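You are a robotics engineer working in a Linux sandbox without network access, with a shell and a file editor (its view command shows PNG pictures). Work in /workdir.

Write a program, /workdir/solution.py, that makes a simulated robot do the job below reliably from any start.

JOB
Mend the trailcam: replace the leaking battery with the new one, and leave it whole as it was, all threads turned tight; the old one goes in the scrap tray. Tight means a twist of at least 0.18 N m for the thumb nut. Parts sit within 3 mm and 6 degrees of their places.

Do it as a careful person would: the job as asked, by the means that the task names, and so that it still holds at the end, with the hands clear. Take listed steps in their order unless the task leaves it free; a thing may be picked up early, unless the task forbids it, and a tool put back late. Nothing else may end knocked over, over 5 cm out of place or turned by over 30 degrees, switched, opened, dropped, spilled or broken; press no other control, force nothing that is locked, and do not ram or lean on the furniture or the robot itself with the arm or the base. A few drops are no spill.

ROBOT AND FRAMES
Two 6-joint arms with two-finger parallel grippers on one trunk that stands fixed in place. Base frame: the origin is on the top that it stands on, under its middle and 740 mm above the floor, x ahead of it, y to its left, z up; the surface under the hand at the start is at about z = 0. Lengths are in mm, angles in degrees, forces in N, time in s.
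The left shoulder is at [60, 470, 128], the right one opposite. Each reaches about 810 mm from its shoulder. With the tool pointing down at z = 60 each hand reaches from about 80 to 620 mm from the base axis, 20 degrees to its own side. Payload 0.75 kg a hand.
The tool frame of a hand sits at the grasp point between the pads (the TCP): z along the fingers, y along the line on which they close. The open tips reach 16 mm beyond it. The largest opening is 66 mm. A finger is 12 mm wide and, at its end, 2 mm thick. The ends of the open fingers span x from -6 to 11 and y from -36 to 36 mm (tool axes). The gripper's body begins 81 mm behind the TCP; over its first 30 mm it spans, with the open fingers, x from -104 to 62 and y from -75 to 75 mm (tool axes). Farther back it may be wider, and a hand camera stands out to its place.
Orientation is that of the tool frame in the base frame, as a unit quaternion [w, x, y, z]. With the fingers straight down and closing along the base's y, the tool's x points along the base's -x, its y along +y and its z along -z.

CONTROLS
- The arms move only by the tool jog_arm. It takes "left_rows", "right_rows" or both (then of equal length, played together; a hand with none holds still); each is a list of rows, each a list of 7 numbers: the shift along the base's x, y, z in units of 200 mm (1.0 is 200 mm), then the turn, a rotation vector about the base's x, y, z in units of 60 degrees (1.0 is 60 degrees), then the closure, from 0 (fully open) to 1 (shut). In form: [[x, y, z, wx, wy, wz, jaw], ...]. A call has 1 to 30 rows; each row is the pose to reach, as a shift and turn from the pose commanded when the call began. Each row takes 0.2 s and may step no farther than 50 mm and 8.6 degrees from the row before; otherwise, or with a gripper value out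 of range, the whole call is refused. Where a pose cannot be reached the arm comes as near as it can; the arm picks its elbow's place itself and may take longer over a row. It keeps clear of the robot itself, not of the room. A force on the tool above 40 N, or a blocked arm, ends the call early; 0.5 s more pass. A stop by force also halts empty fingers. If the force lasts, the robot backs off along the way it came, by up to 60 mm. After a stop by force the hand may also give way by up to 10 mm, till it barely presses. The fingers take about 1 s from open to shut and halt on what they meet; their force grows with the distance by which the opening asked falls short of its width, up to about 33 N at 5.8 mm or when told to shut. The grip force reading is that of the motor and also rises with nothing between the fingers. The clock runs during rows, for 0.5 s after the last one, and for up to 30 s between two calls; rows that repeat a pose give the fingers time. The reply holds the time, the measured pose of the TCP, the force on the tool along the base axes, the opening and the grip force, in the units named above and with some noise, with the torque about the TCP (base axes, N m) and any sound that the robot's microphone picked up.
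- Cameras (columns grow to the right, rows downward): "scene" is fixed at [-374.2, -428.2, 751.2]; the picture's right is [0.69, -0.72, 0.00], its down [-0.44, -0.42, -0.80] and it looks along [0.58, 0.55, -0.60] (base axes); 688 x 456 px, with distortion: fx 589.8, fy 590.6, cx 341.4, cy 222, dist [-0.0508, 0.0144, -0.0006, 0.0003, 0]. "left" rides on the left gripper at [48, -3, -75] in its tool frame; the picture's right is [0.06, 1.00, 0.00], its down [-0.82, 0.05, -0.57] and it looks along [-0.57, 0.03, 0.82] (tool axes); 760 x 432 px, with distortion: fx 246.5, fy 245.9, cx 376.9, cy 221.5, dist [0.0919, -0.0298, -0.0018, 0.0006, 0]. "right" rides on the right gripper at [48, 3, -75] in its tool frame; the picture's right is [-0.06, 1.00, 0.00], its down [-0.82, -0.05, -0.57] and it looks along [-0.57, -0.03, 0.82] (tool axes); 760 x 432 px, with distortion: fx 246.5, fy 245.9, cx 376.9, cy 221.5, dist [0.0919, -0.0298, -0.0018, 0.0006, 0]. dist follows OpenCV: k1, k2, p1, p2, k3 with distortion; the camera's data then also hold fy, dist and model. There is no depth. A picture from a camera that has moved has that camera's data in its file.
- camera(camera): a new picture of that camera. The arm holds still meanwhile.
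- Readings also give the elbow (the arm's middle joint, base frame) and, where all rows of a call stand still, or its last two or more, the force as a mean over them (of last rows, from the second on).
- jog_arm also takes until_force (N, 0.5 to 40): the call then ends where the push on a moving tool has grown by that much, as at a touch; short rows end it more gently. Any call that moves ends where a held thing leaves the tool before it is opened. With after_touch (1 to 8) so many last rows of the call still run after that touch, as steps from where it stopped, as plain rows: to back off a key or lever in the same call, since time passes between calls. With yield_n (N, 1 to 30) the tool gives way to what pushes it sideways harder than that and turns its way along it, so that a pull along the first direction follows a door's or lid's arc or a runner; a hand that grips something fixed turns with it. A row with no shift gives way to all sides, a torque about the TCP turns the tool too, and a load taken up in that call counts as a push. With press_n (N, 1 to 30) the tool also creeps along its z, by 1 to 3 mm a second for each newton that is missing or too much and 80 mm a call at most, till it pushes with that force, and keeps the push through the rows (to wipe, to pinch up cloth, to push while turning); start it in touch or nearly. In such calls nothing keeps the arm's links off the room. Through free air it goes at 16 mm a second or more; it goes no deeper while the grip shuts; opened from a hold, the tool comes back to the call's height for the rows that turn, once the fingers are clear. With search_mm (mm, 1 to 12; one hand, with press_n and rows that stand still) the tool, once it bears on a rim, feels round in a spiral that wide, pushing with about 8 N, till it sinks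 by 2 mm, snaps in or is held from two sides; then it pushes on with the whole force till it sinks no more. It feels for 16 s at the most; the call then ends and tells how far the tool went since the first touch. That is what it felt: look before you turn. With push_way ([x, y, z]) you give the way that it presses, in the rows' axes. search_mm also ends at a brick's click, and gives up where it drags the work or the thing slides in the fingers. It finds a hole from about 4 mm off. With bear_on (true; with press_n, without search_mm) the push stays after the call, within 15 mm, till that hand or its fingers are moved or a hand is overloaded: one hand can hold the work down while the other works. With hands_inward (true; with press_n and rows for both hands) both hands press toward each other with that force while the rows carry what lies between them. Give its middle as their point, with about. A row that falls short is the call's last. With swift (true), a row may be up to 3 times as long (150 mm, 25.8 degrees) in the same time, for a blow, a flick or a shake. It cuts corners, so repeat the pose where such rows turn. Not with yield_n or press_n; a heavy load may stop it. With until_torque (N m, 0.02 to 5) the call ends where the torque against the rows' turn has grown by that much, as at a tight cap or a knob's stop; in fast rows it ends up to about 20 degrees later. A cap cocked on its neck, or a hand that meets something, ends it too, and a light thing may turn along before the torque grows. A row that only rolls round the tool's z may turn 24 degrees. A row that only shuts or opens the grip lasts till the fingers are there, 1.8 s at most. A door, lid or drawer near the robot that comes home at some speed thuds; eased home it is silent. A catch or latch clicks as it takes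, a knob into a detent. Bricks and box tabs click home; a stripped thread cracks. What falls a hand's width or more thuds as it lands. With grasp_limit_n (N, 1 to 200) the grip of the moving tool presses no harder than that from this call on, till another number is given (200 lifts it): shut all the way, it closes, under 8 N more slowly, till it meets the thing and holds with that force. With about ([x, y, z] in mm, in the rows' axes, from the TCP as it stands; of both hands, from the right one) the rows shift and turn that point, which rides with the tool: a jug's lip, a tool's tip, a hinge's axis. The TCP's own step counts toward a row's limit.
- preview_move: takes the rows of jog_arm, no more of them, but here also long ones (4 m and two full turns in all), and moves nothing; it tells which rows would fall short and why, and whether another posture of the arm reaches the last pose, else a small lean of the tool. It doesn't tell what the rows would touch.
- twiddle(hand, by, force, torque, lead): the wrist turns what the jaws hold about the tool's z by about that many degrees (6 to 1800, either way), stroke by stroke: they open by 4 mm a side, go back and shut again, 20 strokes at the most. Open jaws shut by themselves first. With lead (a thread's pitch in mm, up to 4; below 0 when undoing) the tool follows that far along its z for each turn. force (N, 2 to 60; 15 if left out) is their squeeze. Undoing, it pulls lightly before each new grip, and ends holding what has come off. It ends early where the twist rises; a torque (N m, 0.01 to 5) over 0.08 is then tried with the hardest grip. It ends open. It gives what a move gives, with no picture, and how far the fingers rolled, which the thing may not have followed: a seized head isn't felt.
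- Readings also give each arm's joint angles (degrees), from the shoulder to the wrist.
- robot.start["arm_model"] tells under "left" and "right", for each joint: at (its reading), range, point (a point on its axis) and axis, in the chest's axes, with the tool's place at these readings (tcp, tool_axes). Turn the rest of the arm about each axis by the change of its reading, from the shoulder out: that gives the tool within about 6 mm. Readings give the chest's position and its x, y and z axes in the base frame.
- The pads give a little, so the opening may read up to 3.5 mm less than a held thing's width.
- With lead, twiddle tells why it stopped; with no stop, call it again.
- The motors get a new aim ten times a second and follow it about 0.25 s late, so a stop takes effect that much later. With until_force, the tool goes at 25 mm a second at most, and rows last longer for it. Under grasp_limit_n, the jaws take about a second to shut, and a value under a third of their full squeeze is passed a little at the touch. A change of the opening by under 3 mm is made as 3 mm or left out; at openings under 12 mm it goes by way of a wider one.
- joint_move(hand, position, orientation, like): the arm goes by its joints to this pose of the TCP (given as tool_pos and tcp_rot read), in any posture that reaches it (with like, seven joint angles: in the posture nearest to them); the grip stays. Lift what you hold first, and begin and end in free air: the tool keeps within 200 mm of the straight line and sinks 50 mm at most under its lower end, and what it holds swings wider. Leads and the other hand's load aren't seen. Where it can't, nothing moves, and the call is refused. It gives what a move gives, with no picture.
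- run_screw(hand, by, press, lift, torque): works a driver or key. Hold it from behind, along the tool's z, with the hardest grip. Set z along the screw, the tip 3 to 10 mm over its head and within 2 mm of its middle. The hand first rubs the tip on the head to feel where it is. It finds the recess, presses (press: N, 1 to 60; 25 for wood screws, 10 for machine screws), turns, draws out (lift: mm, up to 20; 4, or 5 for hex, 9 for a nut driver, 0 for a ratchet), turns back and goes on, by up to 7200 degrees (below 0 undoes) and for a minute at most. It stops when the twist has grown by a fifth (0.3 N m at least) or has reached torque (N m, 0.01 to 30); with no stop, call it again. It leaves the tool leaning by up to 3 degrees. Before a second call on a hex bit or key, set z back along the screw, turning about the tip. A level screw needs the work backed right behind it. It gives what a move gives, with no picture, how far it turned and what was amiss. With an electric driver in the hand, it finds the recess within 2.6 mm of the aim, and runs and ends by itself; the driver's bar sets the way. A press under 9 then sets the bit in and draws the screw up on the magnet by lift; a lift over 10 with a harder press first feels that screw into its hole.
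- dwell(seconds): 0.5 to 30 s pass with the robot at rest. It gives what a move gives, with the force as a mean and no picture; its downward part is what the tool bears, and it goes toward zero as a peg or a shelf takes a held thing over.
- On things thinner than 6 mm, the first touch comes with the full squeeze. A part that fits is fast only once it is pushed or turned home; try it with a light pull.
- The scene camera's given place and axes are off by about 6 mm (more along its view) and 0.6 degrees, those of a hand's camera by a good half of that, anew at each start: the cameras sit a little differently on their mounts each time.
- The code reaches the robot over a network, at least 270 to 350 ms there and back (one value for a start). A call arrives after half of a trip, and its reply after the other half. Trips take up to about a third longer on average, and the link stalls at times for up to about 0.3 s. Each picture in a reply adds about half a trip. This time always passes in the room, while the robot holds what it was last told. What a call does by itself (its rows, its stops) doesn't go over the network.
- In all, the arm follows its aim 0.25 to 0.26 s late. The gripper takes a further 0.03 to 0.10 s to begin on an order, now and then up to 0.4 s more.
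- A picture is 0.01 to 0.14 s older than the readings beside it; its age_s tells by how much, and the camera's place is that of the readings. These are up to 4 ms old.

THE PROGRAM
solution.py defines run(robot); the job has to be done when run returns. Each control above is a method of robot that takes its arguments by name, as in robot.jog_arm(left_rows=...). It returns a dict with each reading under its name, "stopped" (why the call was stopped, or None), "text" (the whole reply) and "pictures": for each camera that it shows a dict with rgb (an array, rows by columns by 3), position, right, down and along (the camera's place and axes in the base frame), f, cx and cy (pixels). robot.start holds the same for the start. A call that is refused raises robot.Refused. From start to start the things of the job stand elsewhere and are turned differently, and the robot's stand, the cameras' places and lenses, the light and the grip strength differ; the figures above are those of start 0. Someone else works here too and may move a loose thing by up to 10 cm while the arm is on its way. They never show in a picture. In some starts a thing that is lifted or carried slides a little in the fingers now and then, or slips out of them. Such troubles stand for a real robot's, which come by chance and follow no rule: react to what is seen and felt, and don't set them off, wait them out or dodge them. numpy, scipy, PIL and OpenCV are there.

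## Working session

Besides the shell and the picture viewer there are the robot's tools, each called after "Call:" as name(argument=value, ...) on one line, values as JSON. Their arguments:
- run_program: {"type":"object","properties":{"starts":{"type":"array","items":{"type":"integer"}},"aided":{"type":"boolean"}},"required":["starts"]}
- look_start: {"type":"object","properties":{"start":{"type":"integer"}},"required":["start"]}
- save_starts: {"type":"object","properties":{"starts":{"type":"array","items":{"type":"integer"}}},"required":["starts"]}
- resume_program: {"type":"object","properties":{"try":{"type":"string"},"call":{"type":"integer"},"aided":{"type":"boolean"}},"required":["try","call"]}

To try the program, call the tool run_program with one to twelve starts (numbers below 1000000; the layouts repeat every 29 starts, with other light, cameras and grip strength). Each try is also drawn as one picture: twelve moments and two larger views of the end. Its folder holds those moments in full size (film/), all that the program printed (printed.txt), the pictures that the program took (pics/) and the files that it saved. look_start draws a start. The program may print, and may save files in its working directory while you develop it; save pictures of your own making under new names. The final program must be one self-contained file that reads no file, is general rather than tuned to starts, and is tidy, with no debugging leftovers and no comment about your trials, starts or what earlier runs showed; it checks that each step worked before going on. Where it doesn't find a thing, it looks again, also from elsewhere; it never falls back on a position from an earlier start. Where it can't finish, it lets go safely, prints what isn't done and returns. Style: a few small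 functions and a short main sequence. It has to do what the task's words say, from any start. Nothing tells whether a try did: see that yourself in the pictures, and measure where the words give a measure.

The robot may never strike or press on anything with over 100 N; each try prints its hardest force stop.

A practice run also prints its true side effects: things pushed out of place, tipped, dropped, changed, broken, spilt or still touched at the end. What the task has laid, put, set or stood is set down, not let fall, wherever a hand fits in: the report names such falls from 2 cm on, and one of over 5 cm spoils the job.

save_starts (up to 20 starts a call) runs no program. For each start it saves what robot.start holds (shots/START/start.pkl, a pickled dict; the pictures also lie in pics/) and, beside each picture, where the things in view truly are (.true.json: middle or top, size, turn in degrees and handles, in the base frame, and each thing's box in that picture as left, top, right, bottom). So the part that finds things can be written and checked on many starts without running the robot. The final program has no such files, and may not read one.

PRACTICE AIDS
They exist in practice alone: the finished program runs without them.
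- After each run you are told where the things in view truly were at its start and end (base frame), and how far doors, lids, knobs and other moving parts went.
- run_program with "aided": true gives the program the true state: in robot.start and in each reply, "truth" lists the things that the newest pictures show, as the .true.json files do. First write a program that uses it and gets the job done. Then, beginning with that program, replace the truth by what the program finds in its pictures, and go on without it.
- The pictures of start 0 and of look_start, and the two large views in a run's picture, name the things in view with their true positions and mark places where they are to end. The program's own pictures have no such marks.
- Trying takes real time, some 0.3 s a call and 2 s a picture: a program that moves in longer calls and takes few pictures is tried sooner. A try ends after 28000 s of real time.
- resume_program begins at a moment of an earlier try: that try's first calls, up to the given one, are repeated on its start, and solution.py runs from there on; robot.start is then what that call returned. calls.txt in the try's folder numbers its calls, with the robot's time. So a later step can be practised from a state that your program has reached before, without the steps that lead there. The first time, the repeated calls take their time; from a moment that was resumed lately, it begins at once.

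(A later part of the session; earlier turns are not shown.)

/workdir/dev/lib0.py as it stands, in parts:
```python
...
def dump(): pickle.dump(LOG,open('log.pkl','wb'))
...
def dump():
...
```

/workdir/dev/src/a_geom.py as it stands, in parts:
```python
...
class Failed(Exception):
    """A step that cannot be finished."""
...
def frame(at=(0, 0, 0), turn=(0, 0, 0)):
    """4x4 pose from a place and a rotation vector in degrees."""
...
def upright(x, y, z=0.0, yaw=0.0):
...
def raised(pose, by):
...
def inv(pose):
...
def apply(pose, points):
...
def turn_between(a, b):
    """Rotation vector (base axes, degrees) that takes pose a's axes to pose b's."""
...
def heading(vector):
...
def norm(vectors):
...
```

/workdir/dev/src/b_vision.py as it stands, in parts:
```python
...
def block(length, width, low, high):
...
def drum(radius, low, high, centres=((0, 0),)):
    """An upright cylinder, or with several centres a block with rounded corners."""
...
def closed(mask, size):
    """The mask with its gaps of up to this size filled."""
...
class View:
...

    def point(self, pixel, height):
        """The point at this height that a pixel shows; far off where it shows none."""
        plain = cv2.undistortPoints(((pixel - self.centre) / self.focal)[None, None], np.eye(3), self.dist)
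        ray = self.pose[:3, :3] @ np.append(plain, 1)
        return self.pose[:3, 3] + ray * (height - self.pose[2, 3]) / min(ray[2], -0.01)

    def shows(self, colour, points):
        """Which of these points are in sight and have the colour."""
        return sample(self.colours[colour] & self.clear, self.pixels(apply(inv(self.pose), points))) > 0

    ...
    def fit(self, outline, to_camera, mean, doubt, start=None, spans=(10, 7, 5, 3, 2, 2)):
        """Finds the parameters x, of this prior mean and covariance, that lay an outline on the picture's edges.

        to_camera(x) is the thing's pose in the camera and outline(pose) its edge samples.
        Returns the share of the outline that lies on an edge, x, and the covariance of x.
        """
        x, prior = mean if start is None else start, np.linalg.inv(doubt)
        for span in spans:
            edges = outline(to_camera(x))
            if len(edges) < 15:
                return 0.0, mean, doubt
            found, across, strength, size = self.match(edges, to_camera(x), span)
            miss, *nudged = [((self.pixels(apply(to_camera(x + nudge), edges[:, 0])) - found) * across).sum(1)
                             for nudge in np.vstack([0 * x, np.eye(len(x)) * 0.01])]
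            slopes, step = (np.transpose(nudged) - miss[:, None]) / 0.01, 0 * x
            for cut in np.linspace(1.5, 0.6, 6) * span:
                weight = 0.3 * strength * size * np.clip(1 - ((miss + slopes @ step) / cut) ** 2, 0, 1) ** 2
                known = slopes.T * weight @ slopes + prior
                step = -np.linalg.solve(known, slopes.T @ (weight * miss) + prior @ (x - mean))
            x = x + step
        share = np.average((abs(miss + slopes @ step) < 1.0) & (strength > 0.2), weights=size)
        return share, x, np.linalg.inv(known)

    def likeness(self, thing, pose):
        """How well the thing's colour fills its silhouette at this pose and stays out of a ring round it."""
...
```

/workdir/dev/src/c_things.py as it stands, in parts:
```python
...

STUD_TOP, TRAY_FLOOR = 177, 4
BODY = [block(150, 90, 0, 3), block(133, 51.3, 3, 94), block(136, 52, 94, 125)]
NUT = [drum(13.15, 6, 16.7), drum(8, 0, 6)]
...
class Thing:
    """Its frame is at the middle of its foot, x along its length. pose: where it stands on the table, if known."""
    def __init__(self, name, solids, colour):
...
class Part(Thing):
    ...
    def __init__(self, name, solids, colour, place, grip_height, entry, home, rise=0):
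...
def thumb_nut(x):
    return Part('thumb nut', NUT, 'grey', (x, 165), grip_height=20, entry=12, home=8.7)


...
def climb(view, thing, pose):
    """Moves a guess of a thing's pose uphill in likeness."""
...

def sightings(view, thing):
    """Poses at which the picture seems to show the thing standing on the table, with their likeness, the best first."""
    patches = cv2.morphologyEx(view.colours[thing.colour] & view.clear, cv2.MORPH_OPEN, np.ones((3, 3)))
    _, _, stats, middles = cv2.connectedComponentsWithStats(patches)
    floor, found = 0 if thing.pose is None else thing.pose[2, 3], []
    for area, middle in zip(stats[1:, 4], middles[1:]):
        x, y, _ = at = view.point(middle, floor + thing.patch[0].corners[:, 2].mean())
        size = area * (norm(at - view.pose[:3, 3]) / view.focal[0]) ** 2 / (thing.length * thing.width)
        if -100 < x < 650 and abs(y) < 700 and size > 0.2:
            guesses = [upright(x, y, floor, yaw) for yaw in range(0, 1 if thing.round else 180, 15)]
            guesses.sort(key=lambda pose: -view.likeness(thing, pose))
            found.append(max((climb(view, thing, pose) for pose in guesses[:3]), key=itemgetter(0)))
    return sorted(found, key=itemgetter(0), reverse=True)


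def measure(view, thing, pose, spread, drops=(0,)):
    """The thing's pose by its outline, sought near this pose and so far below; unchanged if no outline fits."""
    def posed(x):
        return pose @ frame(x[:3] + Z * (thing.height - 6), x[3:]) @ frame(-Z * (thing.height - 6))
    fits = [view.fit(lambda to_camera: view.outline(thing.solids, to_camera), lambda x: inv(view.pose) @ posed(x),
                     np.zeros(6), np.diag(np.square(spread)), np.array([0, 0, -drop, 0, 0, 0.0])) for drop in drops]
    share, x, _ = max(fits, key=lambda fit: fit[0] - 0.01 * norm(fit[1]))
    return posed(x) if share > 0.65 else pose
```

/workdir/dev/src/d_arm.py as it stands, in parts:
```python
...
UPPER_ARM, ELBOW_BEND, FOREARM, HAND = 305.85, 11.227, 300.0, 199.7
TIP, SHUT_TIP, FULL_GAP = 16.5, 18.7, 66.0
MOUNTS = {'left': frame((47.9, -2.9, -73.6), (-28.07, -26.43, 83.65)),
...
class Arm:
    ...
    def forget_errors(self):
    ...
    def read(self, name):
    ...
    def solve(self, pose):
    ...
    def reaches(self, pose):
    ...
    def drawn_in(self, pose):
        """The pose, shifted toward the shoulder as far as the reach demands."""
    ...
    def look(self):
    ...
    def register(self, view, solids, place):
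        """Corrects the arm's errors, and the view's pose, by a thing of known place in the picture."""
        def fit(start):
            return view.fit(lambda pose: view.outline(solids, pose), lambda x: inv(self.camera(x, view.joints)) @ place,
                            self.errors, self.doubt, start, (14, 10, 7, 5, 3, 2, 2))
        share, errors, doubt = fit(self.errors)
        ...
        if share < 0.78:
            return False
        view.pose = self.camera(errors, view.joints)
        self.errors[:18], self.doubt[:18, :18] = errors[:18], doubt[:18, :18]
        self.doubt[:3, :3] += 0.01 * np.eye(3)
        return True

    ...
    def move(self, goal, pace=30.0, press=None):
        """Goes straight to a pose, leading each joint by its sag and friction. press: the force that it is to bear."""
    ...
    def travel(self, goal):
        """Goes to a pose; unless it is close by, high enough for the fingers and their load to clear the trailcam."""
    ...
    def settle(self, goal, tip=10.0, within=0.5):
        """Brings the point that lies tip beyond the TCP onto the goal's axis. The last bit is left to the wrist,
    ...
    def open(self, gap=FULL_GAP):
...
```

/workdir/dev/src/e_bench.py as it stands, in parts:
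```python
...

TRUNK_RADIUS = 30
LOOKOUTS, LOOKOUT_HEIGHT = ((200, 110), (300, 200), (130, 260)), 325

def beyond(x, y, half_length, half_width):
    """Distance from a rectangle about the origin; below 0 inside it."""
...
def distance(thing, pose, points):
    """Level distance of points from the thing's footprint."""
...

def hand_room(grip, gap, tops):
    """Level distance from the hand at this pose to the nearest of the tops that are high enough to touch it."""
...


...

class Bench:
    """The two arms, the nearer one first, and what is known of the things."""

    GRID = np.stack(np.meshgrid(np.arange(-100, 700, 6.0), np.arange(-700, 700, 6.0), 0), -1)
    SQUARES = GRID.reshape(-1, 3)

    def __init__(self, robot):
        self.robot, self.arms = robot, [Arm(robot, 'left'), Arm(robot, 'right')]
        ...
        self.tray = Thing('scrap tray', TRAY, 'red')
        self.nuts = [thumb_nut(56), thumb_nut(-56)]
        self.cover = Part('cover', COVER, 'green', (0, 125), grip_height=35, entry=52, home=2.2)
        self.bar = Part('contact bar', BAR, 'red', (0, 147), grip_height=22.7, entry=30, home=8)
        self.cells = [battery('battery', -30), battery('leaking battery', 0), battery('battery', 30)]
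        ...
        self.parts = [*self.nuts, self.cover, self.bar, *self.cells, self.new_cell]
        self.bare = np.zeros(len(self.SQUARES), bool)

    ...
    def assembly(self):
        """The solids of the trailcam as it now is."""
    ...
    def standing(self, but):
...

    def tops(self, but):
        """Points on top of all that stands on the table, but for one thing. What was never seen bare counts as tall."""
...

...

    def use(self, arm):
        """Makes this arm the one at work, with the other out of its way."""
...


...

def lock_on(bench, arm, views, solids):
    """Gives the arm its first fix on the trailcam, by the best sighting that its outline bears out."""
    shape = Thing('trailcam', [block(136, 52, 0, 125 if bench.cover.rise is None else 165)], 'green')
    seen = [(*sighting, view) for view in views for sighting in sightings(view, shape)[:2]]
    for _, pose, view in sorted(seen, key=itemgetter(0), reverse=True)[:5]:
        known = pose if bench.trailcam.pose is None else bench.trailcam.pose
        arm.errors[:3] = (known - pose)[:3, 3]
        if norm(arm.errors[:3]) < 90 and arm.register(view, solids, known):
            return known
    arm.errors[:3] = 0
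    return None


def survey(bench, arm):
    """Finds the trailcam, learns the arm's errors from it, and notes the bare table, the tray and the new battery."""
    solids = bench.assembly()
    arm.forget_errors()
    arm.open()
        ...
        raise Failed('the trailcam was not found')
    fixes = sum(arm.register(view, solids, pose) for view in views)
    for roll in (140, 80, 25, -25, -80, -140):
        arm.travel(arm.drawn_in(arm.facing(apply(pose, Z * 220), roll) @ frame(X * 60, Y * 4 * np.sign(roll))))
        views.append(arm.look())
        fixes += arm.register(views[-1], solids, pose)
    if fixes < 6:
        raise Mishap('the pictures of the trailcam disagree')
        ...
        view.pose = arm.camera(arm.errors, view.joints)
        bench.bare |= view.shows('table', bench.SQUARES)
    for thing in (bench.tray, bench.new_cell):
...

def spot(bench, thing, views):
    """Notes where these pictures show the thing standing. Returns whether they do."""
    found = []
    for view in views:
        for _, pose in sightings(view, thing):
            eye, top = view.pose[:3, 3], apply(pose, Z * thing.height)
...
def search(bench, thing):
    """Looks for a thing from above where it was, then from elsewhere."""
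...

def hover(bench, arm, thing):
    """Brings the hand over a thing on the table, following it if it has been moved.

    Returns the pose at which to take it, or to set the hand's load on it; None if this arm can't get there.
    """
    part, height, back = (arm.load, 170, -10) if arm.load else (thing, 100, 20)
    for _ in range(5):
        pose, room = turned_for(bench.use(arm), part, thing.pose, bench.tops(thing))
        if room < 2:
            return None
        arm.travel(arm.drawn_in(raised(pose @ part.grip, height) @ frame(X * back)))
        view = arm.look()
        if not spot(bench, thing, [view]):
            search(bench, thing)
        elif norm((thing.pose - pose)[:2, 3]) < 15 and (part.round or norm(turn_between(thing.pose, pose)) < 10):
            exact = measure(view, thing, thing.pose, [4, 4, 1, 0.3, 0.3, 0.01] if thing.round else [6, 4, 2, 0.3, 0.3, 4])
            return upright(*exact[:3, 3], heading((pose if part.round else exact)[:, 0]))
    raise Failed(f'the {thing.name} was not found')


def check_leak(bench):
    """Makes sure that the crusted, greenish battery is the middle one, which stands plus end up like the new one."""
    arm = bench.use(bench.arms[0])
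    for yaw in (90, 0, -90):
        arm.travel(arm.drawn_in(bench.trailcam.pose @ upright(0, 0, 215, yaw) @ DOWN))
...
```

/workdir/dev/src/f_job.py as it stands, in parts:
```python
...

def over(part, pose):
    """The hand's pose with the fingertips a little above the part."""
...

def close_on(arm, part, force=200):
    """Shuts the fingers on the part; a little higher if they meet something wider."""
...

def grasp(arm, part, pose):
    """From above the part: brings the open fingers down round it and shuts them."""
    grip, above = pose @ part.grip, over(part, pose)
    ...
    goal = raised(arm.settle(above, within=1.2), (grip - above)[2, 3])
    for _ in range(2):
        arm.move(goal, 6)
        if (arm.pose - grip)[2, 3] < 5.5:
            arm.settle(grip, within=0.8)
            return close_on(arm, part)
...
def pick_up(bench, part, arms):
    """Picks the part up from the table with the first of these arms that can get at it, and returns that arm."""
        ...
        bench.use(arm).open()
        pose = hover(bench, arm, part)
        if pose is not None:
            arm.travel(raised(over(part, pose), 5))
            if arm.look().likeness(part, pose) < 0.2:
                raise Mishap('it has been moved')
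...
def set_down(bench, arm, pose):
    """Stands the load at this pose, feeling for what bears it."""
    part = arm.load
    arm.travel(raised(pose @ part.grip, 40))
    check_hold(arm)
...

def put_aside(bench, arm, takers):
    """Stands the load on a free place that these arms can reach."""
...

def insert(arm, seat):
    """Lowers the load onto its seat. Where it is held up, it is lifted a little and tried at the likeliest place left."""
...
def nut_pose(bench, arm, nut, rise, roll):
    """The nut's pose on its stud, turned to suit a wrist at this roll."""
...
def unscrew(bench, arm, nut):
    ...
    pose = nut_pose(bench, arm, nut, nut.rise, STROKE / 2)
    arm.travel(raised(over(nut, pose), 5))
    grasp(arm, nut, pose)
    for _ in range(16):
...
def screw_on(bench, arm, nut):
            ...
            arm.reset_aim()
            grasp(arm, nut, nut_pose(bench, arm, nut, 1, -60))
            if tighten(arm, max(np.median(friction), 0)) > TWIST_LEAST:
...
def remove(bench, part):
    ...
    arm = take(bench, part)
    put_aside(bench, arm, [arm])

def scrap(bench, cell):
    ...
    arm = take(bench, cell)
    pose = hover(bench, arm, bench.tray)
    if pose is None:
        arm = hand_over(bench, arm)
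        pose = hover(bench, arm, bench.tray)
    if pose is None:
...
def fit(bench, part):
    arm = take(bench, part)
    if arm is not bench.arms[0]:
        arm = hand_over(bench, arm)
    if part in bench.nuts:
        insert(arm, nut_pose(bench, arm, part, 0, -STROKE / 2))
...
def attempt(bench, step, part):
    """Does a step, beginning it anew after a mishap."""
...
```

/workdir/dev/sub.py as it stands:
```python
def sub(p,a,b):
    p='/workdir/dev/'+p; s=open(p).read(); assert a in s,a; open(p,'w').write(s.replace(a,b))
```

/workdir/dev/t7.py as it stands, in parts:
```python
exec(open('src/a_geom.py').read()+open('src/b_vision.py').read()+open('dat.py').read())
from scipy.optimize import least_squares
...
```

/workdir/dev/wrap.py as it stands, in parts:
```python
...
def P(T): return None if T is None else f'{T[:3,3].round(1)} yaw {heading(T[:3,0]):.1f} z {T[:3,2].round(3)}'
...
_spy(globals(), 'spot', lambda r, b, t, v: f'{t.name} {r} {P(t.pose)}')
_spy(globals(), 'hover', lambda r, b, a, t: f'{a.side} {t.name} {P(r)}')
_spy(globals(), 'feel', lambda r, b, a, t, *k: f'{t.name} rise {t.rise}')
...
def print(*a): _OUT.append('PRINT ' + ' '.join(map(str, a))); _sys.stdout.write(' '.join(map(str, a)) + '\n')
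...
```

View /workdir/pics/a.png

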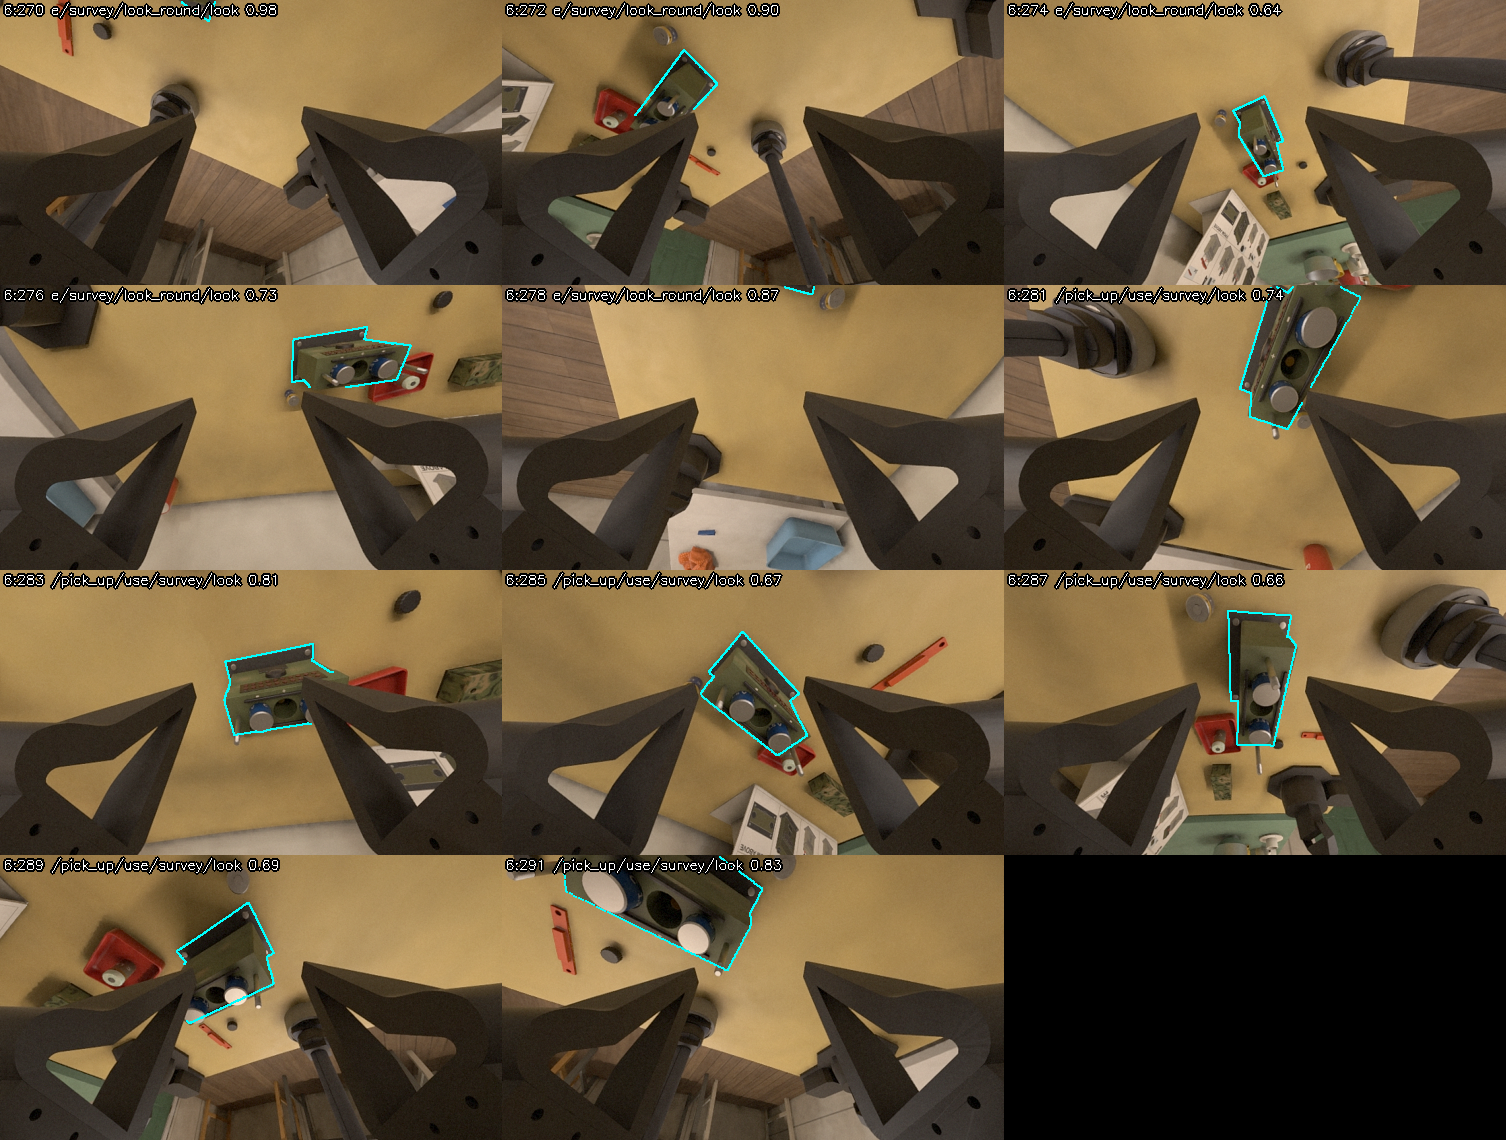

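```bash
cd /workdir/dev; mkdir -p old/v2; cp src/*.py wrap.py old/v2/; cat > /tmp/e2.py <<'EOF'
import sys,re; sys.path.insert(0,'/workdir/dev')
from sub import sub
V='src/b_vision.py'; A='src/d_arm.py'; B='src/e_bench.py'; J='src/f_job.py'; C='src/c_things.py'
def cut(f,a,b,new):
    s=open(f).read(); i=s.index(a); j=s.index(b,i); open(f,'w').write(s[:i]+new+s[j:])
cut(V,'    def point(self, pixel','    def shows(','')
sub(A,"TIP, SHUT_TIP, FULL_GAP = 16.5, 18.7, 66.0","TIP, FULL_GAP = 18.7, 66.0")
sub(A,'''"""Corrects the arm's errors, and the view's pose, by a thing of known place in the picture."""''','''"""Corrects the arm's errors by a thing of known place in the picture. Returns how well it fits, or 0."""''')
sub(A,'''            return False
        view.pose = self.camera(errors, view.joints)
''','''            return 0
''')
sub(A,'''0.01 * np.eye(3)
        return True''','''0.01 * np.eye(3)
        return share''')
sub(C,"grip_height=20, entry=12","grip_height=21, entry=12")
sub(C,"STUD_TOP, TRAY_FLOOR = 177, 4\n","""GRID = np.stack(np.meshgrid(np.arange(-150, 700, 6.0), np.arange(-750, 750, 6.0), 0), -1)[:, :, 0]
SQUARES = GRID.reshape(-1, 3)  # the table, square by square
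STUD_X, STUD_TOP, TRAY_FLOOR = 56, 177, 4
""")
cut(C,'def sightings(','def measure(','''def sightings(view, thing, where=True):
    """Poses on these squares at which the picture seems to show the thing, with their likeness, the best first."""
    floor, found = 0 if thing.pose is None else thing.pose[2, 3], []
    patches = view.shows(thing.colour, SQUARES + Z * (floor + thing.patch[0].corners[:, 2].mean())) & where
    count, labels = cv2.connectedComponents(np.uint8(patches).reshape(GRID.shape[:2]), connectivity=4)
    for patch in (GRID[labels == label] for label in range(1, count)):
        if 36 * len(patch) > 0.25 * thing.length * thing.width:
            guesses = [upright(*patch.mean(0)[:2], floor, yaw) for yaw in range(0, 1 if thing.round else 180, 15)]
            guesses.sort(key=lambda pose: -view.likeness(thing, pose))
            found.append(max((climb(view, thing, pose) for pose in guesses[:3]), key=itemgetter(0)))
    return sorted(found, key=itemgetter(0), reverse=True)


''')
sub(B,"TRUNK_RADIUS = 30\n","TRUNK_RADIUS, TRUNK_FOOT = 30, (80, 105)\n")
cut(B,'def hand_room(','class Bench:','''def hand_room(grip, gap, obstacles):
    """Distance, across the fingers, from the hand at this pose to the nearest of these points."""
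    x, y, z = apply(inv(grip), obstacles).T
    body, camera = beyond(x + 21, y, 83, 75)[z < -73], beyond(x - 48, y, 27, 26)[z < -56]
    fingers = beyond(x, y, np.minimum(16 - 0.3 * z, 32), np.minimum(gap / 2 + 12 - 0.45 * z, 75))[z < TIP + 3]
    return np.r_[body, camera, fingers, 100].min()


def best_grip(arm, part, pose, obstacles, least_room=5, any_way=False):
    """The part's pose, turned to suit the arm if it is round, and the hand's pose on it; None, None if there is none.

    A load stays as it is held; with any_way an empty hand may also lean, or take the part the other way round.
    """
    near, options = obstacles[norm((obstacles - pose[:3, 3])[:, :2]) < 220], []
    for yaw in range(0, 360, 10 if part.round else 180 if any_way else 360):
        turned = pose @ upright(0, 0, 0, yaw)
        for lean in (0, 15, -15, 30, -30) if any_way else (0,):
            grip = turned @ (inv(arm.hold) if arm.load else part.grip)
            grip = grip @ frame(Z * (12 - abs(lean) / 15), Y * lean) @ frame(-Z * 12)
            room = hand_room(grip, part.grip_width + 20, near)
            if room > least_room and arm.reaches(grip) and arm.reaches(raised(grip, 65)):
                ease = min(room, 20) - 0.8 * abs(lean) - (0.02 * abs(arm.solve(grip)[5]) if part.round else yaw / 15)
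                options.append((ease, turned if part.round else pose, grip))
    return max(options, key=itemgetter(0), default=[None] * 3)[1:]


''')
cut(B,"    GRID = np.stack","    def __init__(self, robot)","")
sub(B,"[thumb_nut(56), thumb_nut(-56)]","[thumb_nut(STUD_X), thumb_nut(-STUD_X)]")
sub(B,"grip_height=22.7","grip_height=24")
cut(B,"    def tops(self, but)","    def use(self, arm)",'''    def free_squares(self, but):
        """The squares that were seen bare, and on which nothing is known to stand but this thing."""
        free = closed(self.bare.reshape(GRID.shape[:2]), 5) > 0
        free[[0, -1]] = free[:, [0, -1]] = False
        return np.all([free.ravel(), norm(SQUARES) > TRUNK_RADIUS]
                      + [distance(thing, thing.pose, SQUARES) > 3 for thing in self.standing(but)], axis=0)

    def obstacles(self, but):
        """Points on the sides of all that borders on the free table. What is not known counts as tall."""
        free = self.free_squares(but)
        border = SQUARES[cv2.dilate(np.uint8(free).reshape(GRID.shape[:2]), None).ravel() > free]
        heights = np.where((TRUNK_RADIUS < norm(border)) & (norm(border) < TRUNK_FOOT[0]), TRUNK_FOOT[1], 270)
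        for thing in self.standing(but):
            heights[distance(thing, thing.pose, border) <= 3] = 123 if thing is self.trailcam else thing.height
        upper = [solid.samples[::4, 0] for solid in self.assembly()[len(BODY):]]
        studs = drum(3, 150, STUD_TOP, [(-STUD_X, 0), (STUD_X, 0)]).corners
        return np.vstack([border + np.outer(heights, Z) * part for part in np.linspace(0.1, 1, 7)]
                         + [apply(self.trailcam.pose, np.vstack(upper + [studs])), drum(TRUNK_RADIUS, 150, 270).corners])

    def free_spot(self, part, arms):
        """A pose on the bare table, near the trailcam, where each of these arms has room to get at the part."""
        obstacles, spots = self.obstacles(part), []
        for at in SQUARES[self.free_squares(part) & (SQUARES[:, :2] % 18 == 0).all(1) & (SQUARES[:, 0] > 40)]:
            reach = {arm: norm((at - arm.shoulder[:3, 3])[:2]) for arm in self.arms}
            if all(200 < reach[arm] < 550 for arm in arms):
                near = obstacles[norm((obstacles - at)[:, :2]) < 200]
                far = 0.5 * norm(at - self.trailcam.pose[:3, 3]) + 2 * max(0, *(reach[arm] - 440 for arm in arms))
                shared = max(reach.values()) < 620  # kept for passing things from hand to hand
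                for pose in (upright(*at, yaw) for yaw in range(0, 1 if part.round else 360, 30)):
                    gaps = distance(part, pose, near)
                    gap, to_tall = np.r_[gaps, 60].min(), np.r_[gaps[near[:, 2] > 100], 130].min()
                    if gap > 25:
                        spots.append((far + 150 * shared - 4 * gap - 2 * to_tall, pose))
        for room in (25, 10):
            for _, pose in sorted(spots, key=itemgetter(0))[:500]:
                handy = part.round or all(abs(arm.solve(pose @ part.grip)[5]) < 110 for arm in arms)
                if handy and all(best_grip(arm, part, pose, obstacles, room)[0] is not None for arm in arms):
                    return pose
        raise Failed(f'there is no free place for the {part.name}')

''')
s=open(B).read().replace('self.SQUARES','SQUARES').replace('bench.SQUARES','SQUARES'); open(B,'w').write(s)
cut(B,"def lock_on(","def survey(",'''def lock_on(bench, arm, views, solids):
    """Gives the arm its first fix on the trailcam, by the sighting that the pictures bear out best."""
    def fix(sighting):
        _, pose, first = sighting
        known = pose if bench.trailcam.pose is None else bench.trailcam.pose
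        arm.forget_errors()
        arm.errors[:3] = (known - pose)[:3, 3]
        if norm(arm.errors[:3]) < 90 and arm.register(first, solids, known):
            return sum(arm.register(view, solids, known) for view in views), known
        arm.forget_errors()
        return 0, None
    shape = Thing('trailcam', [block(136, 52, 0, 125 if bench.cover.rise is None else 165)], 'green')
    seen = sorted([(*sighting, view) for view in views for sighting in sightings(view, shape)], key=itemgetter(0))
    return fix(max(seen[-5:], key=lambda sighting: fix(sighting)[0]))[1] if seen else None


''')
sub(B,"    fixes = sum(arm.register(view, solids, pose) for view in views)\n","    fixes = 0\n")
sub(B,"fixes += arm.register(views[-1], solids, pose)\n    if fixes < 6:","fixes += arm.register(views[-1], solids, pose) > 0\n    if fixes < 5:")
sub(B,'''    found = []
    for view in views:
        for _, pose in sightings(view, thing):''','''    where, found = thing.pose is None or bench.free_squares(thing), []
    for view in views:
        for _, pose in sightings(view, thing, where):''')
cut(B,"def hover(","def check_leak(",'''def hover(bench, arm, thing):
    """Brings the hand over a thing on the table, following it if it has been moved.

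    Returns the poses of part and hand for taking it, or for setting the load on it; None, None if this arm can't.
    """
    part = arm.load or thing
    viewpoint = frame((-10, 0, -170) if arm.load else (0 if part.round else 20, 0, -100))
    pose, grip = best_grip(bench.use(arm), part, thing.pose, bench.obstacles(thing), any_way=not arm.load)
    for _ in range(5):
        if pose is None:
            return None, None
        arm.travel(arm.drawn_in(grip @ viewpoint))
        view = arm.look()
        if not spot(bench, thing, [view]):
            search(bench, thing)
        elif norm((thing.pose - pose)[:2, 3]) < 12 and (part.round or norm(turn_between(thing.pose, pose)) < 10):
            exact = measure(view, thing, thing.pose, [5, 4, 0.5, 0.3, 0.3, 0.01 if thing.round else 4])
            exact = upright(*exact[:3, 3], heading((pose if part.round else exact)[:, 0]))
            return exact, exact @ inv(pose) @ grip
        pose, grip = best_grip(bench.use(arm), part, thing.pose, bench.obstacles(thing), any_way=not arm.load)
    raise Failed(f'the {thing.name} was not found')


'''.replace('''    pose, grip = best_grip(bench.use(arm), part, thing.pose, bench.obstacles(thing), any_way=not arm.load)
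    for _ in range(5):
''','''    for _ in range(5):
        pose, grip = best_grip(bench.use(arm), part, thing.pose, bench.obstacles(thing), any_way=not arm.load)
''').replace('''grip
        pose, grip = best_grip(bench.use(arm), part, thing.pose, bench.obstacles(thing), any_way=not arm.load)
    raise''','''grip
    raise'''))
cut(J,"def over(","def close_on(",'''def over(part, grip):
    """The hand's pose drawn back from this grip till the fingertips are clear of the part."""
    return grip @ frame(Z * (part.grip_height - part.height - TIP - 7))


''')
cut(J,"def grasp(","    for _ in range(2):\n        arm.move(goal, 6)",'''def grasp(arm, part, grip):
    """From over the part: brings the open fingers down round it and shuts them."""
    arm.open(part.grip_width + 20)
    goal = frame((grip - over(part, grip))[:3, 3]) @ arm.settle(over(part, grip), within=1.2)
''')
sub(J,"        pose = hover(bench, arm, part)\n","        pose, grip = hover(bench, arm, part)\n")
sub(J,'''            arm.travel(raised(over(part, pose), 5))
            if arm.look()''','''            arm.move(over(part, grip), 20)
            if arm.look()''')
sub(J,"            grasp(arm, part, pose)\n            lift","            grasp(arm, part, grip)\n            lift")
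sub(J,'''        arm.travel(raised(over(part, pose), 5))
        grasp(arm, part, pose)''','''        arm.travel(over(part, pose @ part.grip))
        grasp(arm, part, pose @ part.grip)''')
sub(J,"arm.travel(raised(pose @ part.grip, 40))","arm.travel(raised(pose @ inv(arm.hold), 40))")
cut(J,"def put_aside(","def insert(",'''def put_aside(bench, arm, taker):
    """Stands the load on a free place from which the taker can pick it up."""
    pose = bench.free_spot(arm.load, {arm, taker})
    set_down(bench, arm, best_grip(arm, arm.load, pose, bench.obstacles(arm.load))[0])


def hand_over(bench, giver, taker):
    """Gets the load into a fresh grip of the taker by way of the table."""
    part = giver.load
    put_aside(bench, giver, taker)
    return pick_up(bench, part, [taker])


''')
sub(J,'''    arm.travel(raised(over(nut, pose), 5))
    grasp(arm, nut, pose)''','''    arm.travel(over(nut, pose @ nut.grip))
    grasp(arm, nut, pose @ nut.grip)''')
sub(J,"grasp(arm, nut, nut_pose(bench, arm, nut, 1, -60))","grasp(arm, nut, nut_pose(bench, arm, nut, 0, -60) @ nut.grip)")
sub(J,'''    pose = hover(bench, arm, bench.tray)
    if pose is None:
        arm = hand_over(bench, arm)
        pose = hover(bench, arm, bench.tray)''','''    pose, _ = hover(bench, arm, bench.tray)
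    if pose is None:
        arm = hand_over(bench, arm, bench.arms[arm is bench.arms[0]])
        pose, _ = hover(bench, arm, bench.tray)''')
sub(J,'''    if arm is not bench.arms[0]:
        arm = hand_over(bench, arm)
''','''    for _ in range(2):
        if arm is not bench.arms[0] or norm(turn_between(part.grip, inv(arm.hold))) > 8:
            arm = hand_over(bench, arm, bench.arms[0])
''')
s=open(J).read().replace('put_aside(bench, arm, [arm])','put_aside(bench, arm, arm)'); open(J,'w').write(s)
sub('wrap.py',"f'{a.side} {t.name} {P(r)}')","f'{a.side} {t.name} {P(r[0])} grip {P(r[1])}')")
EOF
python3 /tmp/e2.py
cat > only_survey.py <<'EOF'

def run(robot):
    bench = Bench(robot)
    attempt(bench, prepare, bench.trailcam)
    print(bench.arms[0].side, *(f'{t.name} {t.pose[:2,3].round()} {heading(t.pose[:,0]):.0f}' for t in (bench.trailcam, bench.tray, bench.new_cell)))
    one = bench.bare.copy()
    attempt(bench, lambda b, _: b.use([a for a in b.arms if a.side == 'right'][0]), bench.trailcam)
    _pk.dump(dict(bare=one, bare2=bench.bare, cam=bench.trailcam.pose, tray=bench.tray.pose, cell=bench.new_cell.pose, err={a.side: a.errors for a in bench.arms}), open('bench.pkl', 'wb'))
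EOF
./build.sh only_survey.py
```

```text
1254 solution.py
```

Call:
run_program(starts=[29,30,31,32,33,34,35,36,37,38], aided=true)

```text
start 29: the program ran to its end; ended at 135 s after 59 calls; force stops 0; side effects: none; picture: runs/015_start29/film.png
truly, at the start (base frame, mm): new battery middle [149.0, -170.0, 25.0], turned -37.0 degrees; top cover middle [140.0, -30.0, 145.0], turned -90.0 degrees; thumb nut middle [140.0, 26.0, 174.0], turned -90.0 degrees; thumb nut middle [140.0, -86.0, 174.0], turned -90.0 degrees; leaflet middle [450.0, 368.0, 133.0], turned -103.0 degrees
truly, at the end (base frame, mm): new battery middle [149.0, -170.0, 25.0], turned -37.0 degrees; top cover middle [140.0, -30.0, 145.0], turned -90.0 degrees; thumb nut middle [140.0, 26.0, 174.0], turned -90.0 degrees; thumb nut middle [140.0, -86.0, 174.0], turned -90.0 degrees; cam scrap top [108.0, 153.0, 4.0], turned -53.0 degrees; scrap tray middle [108.0, 153.0, 13.0], turned -53.0 degrees; leaflet middle [450.0, 368.0, 133.0], turned -103.0 degrees
right trailcam [146. -26.] -89 scrap tray [111. 157.] 128 new battery [ 156. -166.] 0

start 30: the program ran to its end; ended at 187 s after 91 calls; force stops 0; side effects: none; picture: runs/015_start30/film.png
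truly, at the start (base frame, mm): new battery middle [154.0, 55.0, 25.0], turned -15.0 degrees; top cover middle [290.0, 120.0, 145.0], turned -90.0 degrees; thumb nut middle [290.0, 176.0, 174.0], turned -90.0 degrees; thumb nut middle [290.0, 64.0, 174.0], turned -90.0 degrees; cam scrap top [279.0, 347.0, 4.0], turned -58.0 degrees; scrap tray middle [279.0, 347.0, 13.0], turned -58.0 degrees; leaflet middle [532.0, 450.0, 133.0], turned -77.0 degrees
truly, at the end (base frame, mm): new battery middle [154.0, 55.0, 25.0], turned -15.0 degrees; top cover middle [290.0, 120.0, 145.0], turned -90.0 degrees; thumb nut middle [290.0, 176.0, 174.0], turned -90.0 degrees; thumb nut middle [290.0, 64.0, 174.0], turned -90.0 degrees; cam scrap top [279.0, 347.0, 4.0], turned -58.0 degrees; scrap tray middle [279.0, 347.0, 13.0], turned -58.0 degrees; leaflet middle [532.0, 450.0, 133.0], turned -77.0 degrees
prepare trailcam: the pictures of the trailcam disagree
left trailcam [289. 121.] 91 scrap tray [274. 350.] 123 new battery [152.  54.] 0

start 31: the program ran to its end; ended at 128 s after 59 calls; force stops 0; side effects: none; picture: runs/015_start31/film.png
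truly, at the start (base frame, mm): new battery middle [99.0, 87.0, 25.0], turned 165.0 degrees; top cover middle [240.0, 70.0, 145.0], turned -90.0 degrees; thumb nut middle [240.0, 126.0, 174.0], turned -90.0 degrees; thumb nut middle [240.0, 14.0, 174.0], turned -90.0 degrees; cam scrap top [251.0, 267.0, 4.0], turned 75.0 degrees; leaflet middle [457.0, 391.0, 133.0], turned -92.0 degrees; scrap tray middle [251.0, 267.0, 13.0], turned 75.0 degrees; mug middle [598.0, -443.0, 48.0], turned -60.0 degrees
truly, at the end (base frame, mm): new battery middle [99.0, 87.0, 25.0], turned 165.0 degrees; top cover middle [240.0, 70.0, 145.0], turned -90.0 degrees; thumb nut middle [240.0, 126.0, 174.0], turned -90.0 degrees; thumb nut middle [240.0, 14.0, 174.0], turned -90.0 degrees; cam scrap top [251.0, 267.0, 4.0], turned 75.0 degrees; leaflet middle [457.0, 391.0, 133.0], turned -92.0 degrees; scrap tray middle [251.0, 267.0, 13.0], turned 75.0 degrees
left trailcam [234.  72.] 90 scrap tray [245. 269.] 75 new battery [92. 88.] 0

start 32: the program ran to its end; ended at 134 s after 59 calls; force stops 0; side effects: none; picture: runs/015_start32/film.png
truly, at the start (base frame, mm): new battery middle [277.0, 123.0, 25.0], turned -124.0 degrees; top cover middle [140.0, 70.0, 145.0], turned -90.0 degrees; thumb nut middle [140.0, 126.0, 174.0], turned -90.0 degrees; thumb nut middle [140.0, 14.0, 174.0], turned -90.0 degrees; cam scrap top [39.0, 262.0, 4.0], turned -111.0 degrees; leaflet middle [364.0, 393.0, 133.0], turned -75.0 degrees; mug middle [498.0, -443.0, 48.0], turned -60.0 degrees
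truly, at the end (base frame, mm): new battery middle [277.0, 123.0, 25.0], turned -124.0 degrees; top cover middle [140.0, 70.0, 145.0], turned -90.0 degrees; thumb nut middle [140.0, 126.0, 174.0], turned -90.0 degrees; thumb nut middle [140.0, 14.0, 174.0], turned -90.0 degrees; cam scrap top [39.0, 262.0, 4.0], turned -111.0 degrees; leaflet middle [364.0, 393.0, 133.0], turned -75.0 degrees; scrap tray middle [39.0, 262.0, 13.0], turned -111.0 degrees
left trailcam [133.  69.] 89 scrap tray [ 34. 263.] 70 new battery [272. 120.] 0

start 33: the program ran to its end; ended at 127 s after 59 calls; force stops 0; side effects: none; picture: runs/015_start33/film.png
truly, at the start (base frame, mm): new battery middle [290.0, 237.0, 25.0], turned -164.0 degrees; top cover middle [240.0, 70.0, 145.0], turned -90.0 degrees; thumb nut middle [240.0, 126.0, 174.0], turned -90.0 degrees; thumb nut middle [240.0, 14.0, 174.0], turned -90.0 degrees; cam scrap top [101.0, 249.0, 4.0], turned -108.0 degrees; leaflet middle [513.0, 471.0, 133.0], turned -91.0 degrees; scrap tray middle [101.0, 249.0, 13.0], turned -108.0 degrees; mug middle [598.0, -443.0, 48.0], turned -60.0 degrees
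truly, at the end (base frame, mm): new battery middle [290.0, 237.0, 25.0], turned -164.0 degrees; top cover middle [240.0, 70.0, 145.0], turned -90.0 degrees; thumb nut middle [240.0, 126.0, 174.0], turned -90.0 degrees; thumb nut middle [240.0, 14.0, 174.0], turned -90.0 degrees; cam scrap top [101.0, 249.0, 4.0], turned -108.0 degrees; leaflet middle [513.0, 471.0, 133.0], turned -91.0 degrees; scrap tray middle [101.0, 249.0, 13.0], turned -108.0 degrees
left trailcam [241.  69.] 90 scrap tray [102. 248.] 72 new battery [291. 237.] 0

start 34: the program ran to its end; ended at 131 s after 59 calls; force stops 0; side effects: none; picture: runs/015_start34/film.png
truly, at the start (base frame, mm): new battery middle [117.0, 34.0, 25.0], turned -137.0 degrees; top cover middle [290.0, 120.0, 145.0], turned -90.0 degrees; thumb nut middle [290.0, 176.0, 174.0], turned -90.0 degrees; thumb nut middle [290.0, 64.0, 174.0], turned -90.0 degrees; cam scrap top [185.0, 271.0, 4.0], turned 14.0 degrees; scrap tray middle [185.0, 271.0, 13.0], turned 14.0 degrees; leaflet middle [663.0, 423.0, 133.0], turned -89.0 degrees
truly, at the end (base frame, mm): new battery middle [117.0, 34.0, 25.0], turned -137.0 degrees; top cover middle [290.0, 120.0, 145.0], turned -90.0 degrees; thumb nut middle [290.0, 176.0, 174.0], turned -90.0 degrees; thumb nut middle [290.0, 64.0, 174.0], turned -90.0 degrees; cam scrap top [185.0, 271.0, 4.0], turned 14.0 degrees; scrap tray middle [185.0, 271.0, 13.0], turned 14.0 degrees; leaflet middle [663.0, 423.0, 133.0], turned -89.0 degrees
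left trailcam [281. 118.] 89 scrap tray [178. 273.] 12 new battery [104.  36.] 0

start 35: the program ran to its end; ended at 126 s after 59 calls; force stops 0; side effects: none; picture: runs/015_start35/film.png
truly, at the start (base frame, mm): new battery middle [316.0, -9.0, 25.0], turned 40.0 degrees; top cover middle [240.0, 70.0, 145.0], turned -90.0 degrees; thumb nut middle [240.0, 126.0, 174.0], turned -90.0 degrees; thumb nut middle [240.0, 14.0, 174.0], turned -90.0 degrees; cam scrap top [307.0, 236.0, 4.0], turned -80.0 degrees; scrap tray middle [307.0, 236.0, 13.0], turned -80.0 degrees; leaflet middle [539.0, 476.0, 133.0], turned -92.0 degrees; mug middle [598.0, -443.0, 48.0], turned -60.0 degrees
truly, at the end (base frame, mm): new battery middle [316.0, -9.0, 25.0], turned 40.0 degrees; top cover middle [240.0, 70.0, 145.0], turned -90.0 degrees; thumb nut middle [240.0, 126.0, 174.0], turned -90.0 degrees; thumb nut middle [240.0, 14.0, 174.0], turned -90.0 degrees; scrap tray middle [307.0, 236.0, 13.0], turned -80.0 degrees; leaflet middle [539.0, 476.0, 133.0], turned -92.0 degrees
left trailcam [232.  63.] 89 scrap tray [302. 227.] 100 new battery [306. -18.] 0

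start 36: the program ran to its end; ended at 127 s after 59 calls; force stops 0; side effects: none; picture: runs/015_start36/film.png
truly, at the start (base frame, mm): new battery middle [313.0, 68.0, 25.0], turned -49.0 degrees; top cover middle [190.0, 120.0, 145.0], turned -90.0 degrees; thumb nut middle [190.0, 176.0, 174.0], turned -90.0 degrees; thumb nut middle [190.0, 64.0, 174.0], turned -90.0 degrees; cam scrap top [122.0, 307.0, 4.0], turned -161.0 degrees; leaflet middle [524.0, 431.0, 133.0], turned -81.0 degrees; mug middle [548.0, -393.0, 48.0], turned -60.0 degrees; scrap tray middle [122.0, 307.0, 13.0], turned -161.0 degrees
truly, at the end (base frame, mm): new battery middle [313.0, 68.0, 25.0], turned -49.0 degrees; top cover middle [190.0, 120.0, 145.0], turned -90.0 degrees; thumb nut middle [190.0, 176.0, 174.0], turned -90.0 degrees; thumb nut middle [190.0, 64.0, 174.0], turned -90.0 degrees; cam scrap top [122.0, 307.0, 4.0], turned -161.0 degrees; leaflet middle [524.0, 431.0, 133.0], turned -81.0 degrees; scrap tray middle [122.0, 307.0, 13.0], turned -161.0 degrees
left trailcam [194. 121.] 90 scrap tray [124. 310.] 19 new battery [318.  69.] 0

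start 37: the program ran to its end; ended at 130 s after 59 calls; force stops 0; side effects: none; picture: runs/015_start37/film.png
truly, at the start (base frame, mm): new battery middle [143.0, -161.0, 25.0], turned -46.0 degrees; top cover middle [140.0, 70.0, 145.0], turned -90.0 degrees; thumb nut middle [140.0, 126.0, 174.0], turned -90.0 degrees; thumb nut middle [140.0, 14.0, 174.0], turned -90.0 degrees; cam scrap top [83.0, 251.0, 4.0], turned 7.0 degrees; leaflet middle [434.0, 401.0, 133.0], turned -91.0 degrees; mug middle [498.0, -443.0, 48.0], turned -60.0 degrees; scrap tray middle [83.0, 251.0, 13.0], turned 7.0 degrees
truly, at the end (base frame, mm): new battery middle [143.0, -161.0, 25.0], turned -46.0 degrees; top cover middle [140.0, 70.0, 145.0], turned -90.0 degrees; thumb nut middle [140.0, 126.0, 174.0], turned -90.0 degrees; thumb nut middle [140.0, 14.0, 174.0], turned -90.0 degrees; cam scrap top [83.0, 251.0, 4.0], turned 7.0 degrees; leaflet middle [434.0, 401.0, 133.0], turned -91.0 degrees; scrap tray middle [83.0, 251.0, 13.0], turned 7.0 degrees
left trailcam [153.  75.] 91 scrap tray [ 93. 256.] 9 new battery [ 161. -156.] 0

start 38: the program ran to its end; ended at 124 s after 58 calls; force stops 0; side effects: none; picture: runs/015_start38/film.png
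truly, at the start (base frame, mm): new battery middle [-2.0, -174.0, 25.0], turned -57.0 degrees; top cover middle [190.0, 20.0, 145.0], turned -90.0 degrees; thumb nut middle [190.0, 76.0, 174.0], turned -90.0 degrees; thumb nut middle [190.0, -36.0, 174.0], turned -90.0 degrees; cam scrap top [174.0, 285.0, 4.0], turned -78.0 degrees; scrap tray middle [174.0, 285.0, 13.0], turned -78.0 degrees; mug middle [548.0, -493.0, 48.0], turned -60.0 degrees; leaflet middle [474.0, 413.0, 133.0], turned -105.0 degrees
truly, at the end (base frame, mm): new battery middle [-2.0, -174.0, 25.0], turned -57.0 degrees; top cover middle [190.0, 20.0, 145.0], turned -90.0 degrees; thumb nut middle [190.0, 76.0, 174.0], turned -90.0 degrees; thumb nut middle [190.0, -36.0, 174.0], turned -90.0 degrees; cam scrap top [174.0, 285.0, 4.0], turned -78.0 degrees; leaflet middle [474.0, 413.0, 133.0], turned -105.0 degrees; scrap tray middle [174.0, 285.0, 13.0], turned -78.0 degrees
left trailcam [193.  20.] 90 scrap tray [177. 286.] 102 new battery [  -2. -175.] 0
```

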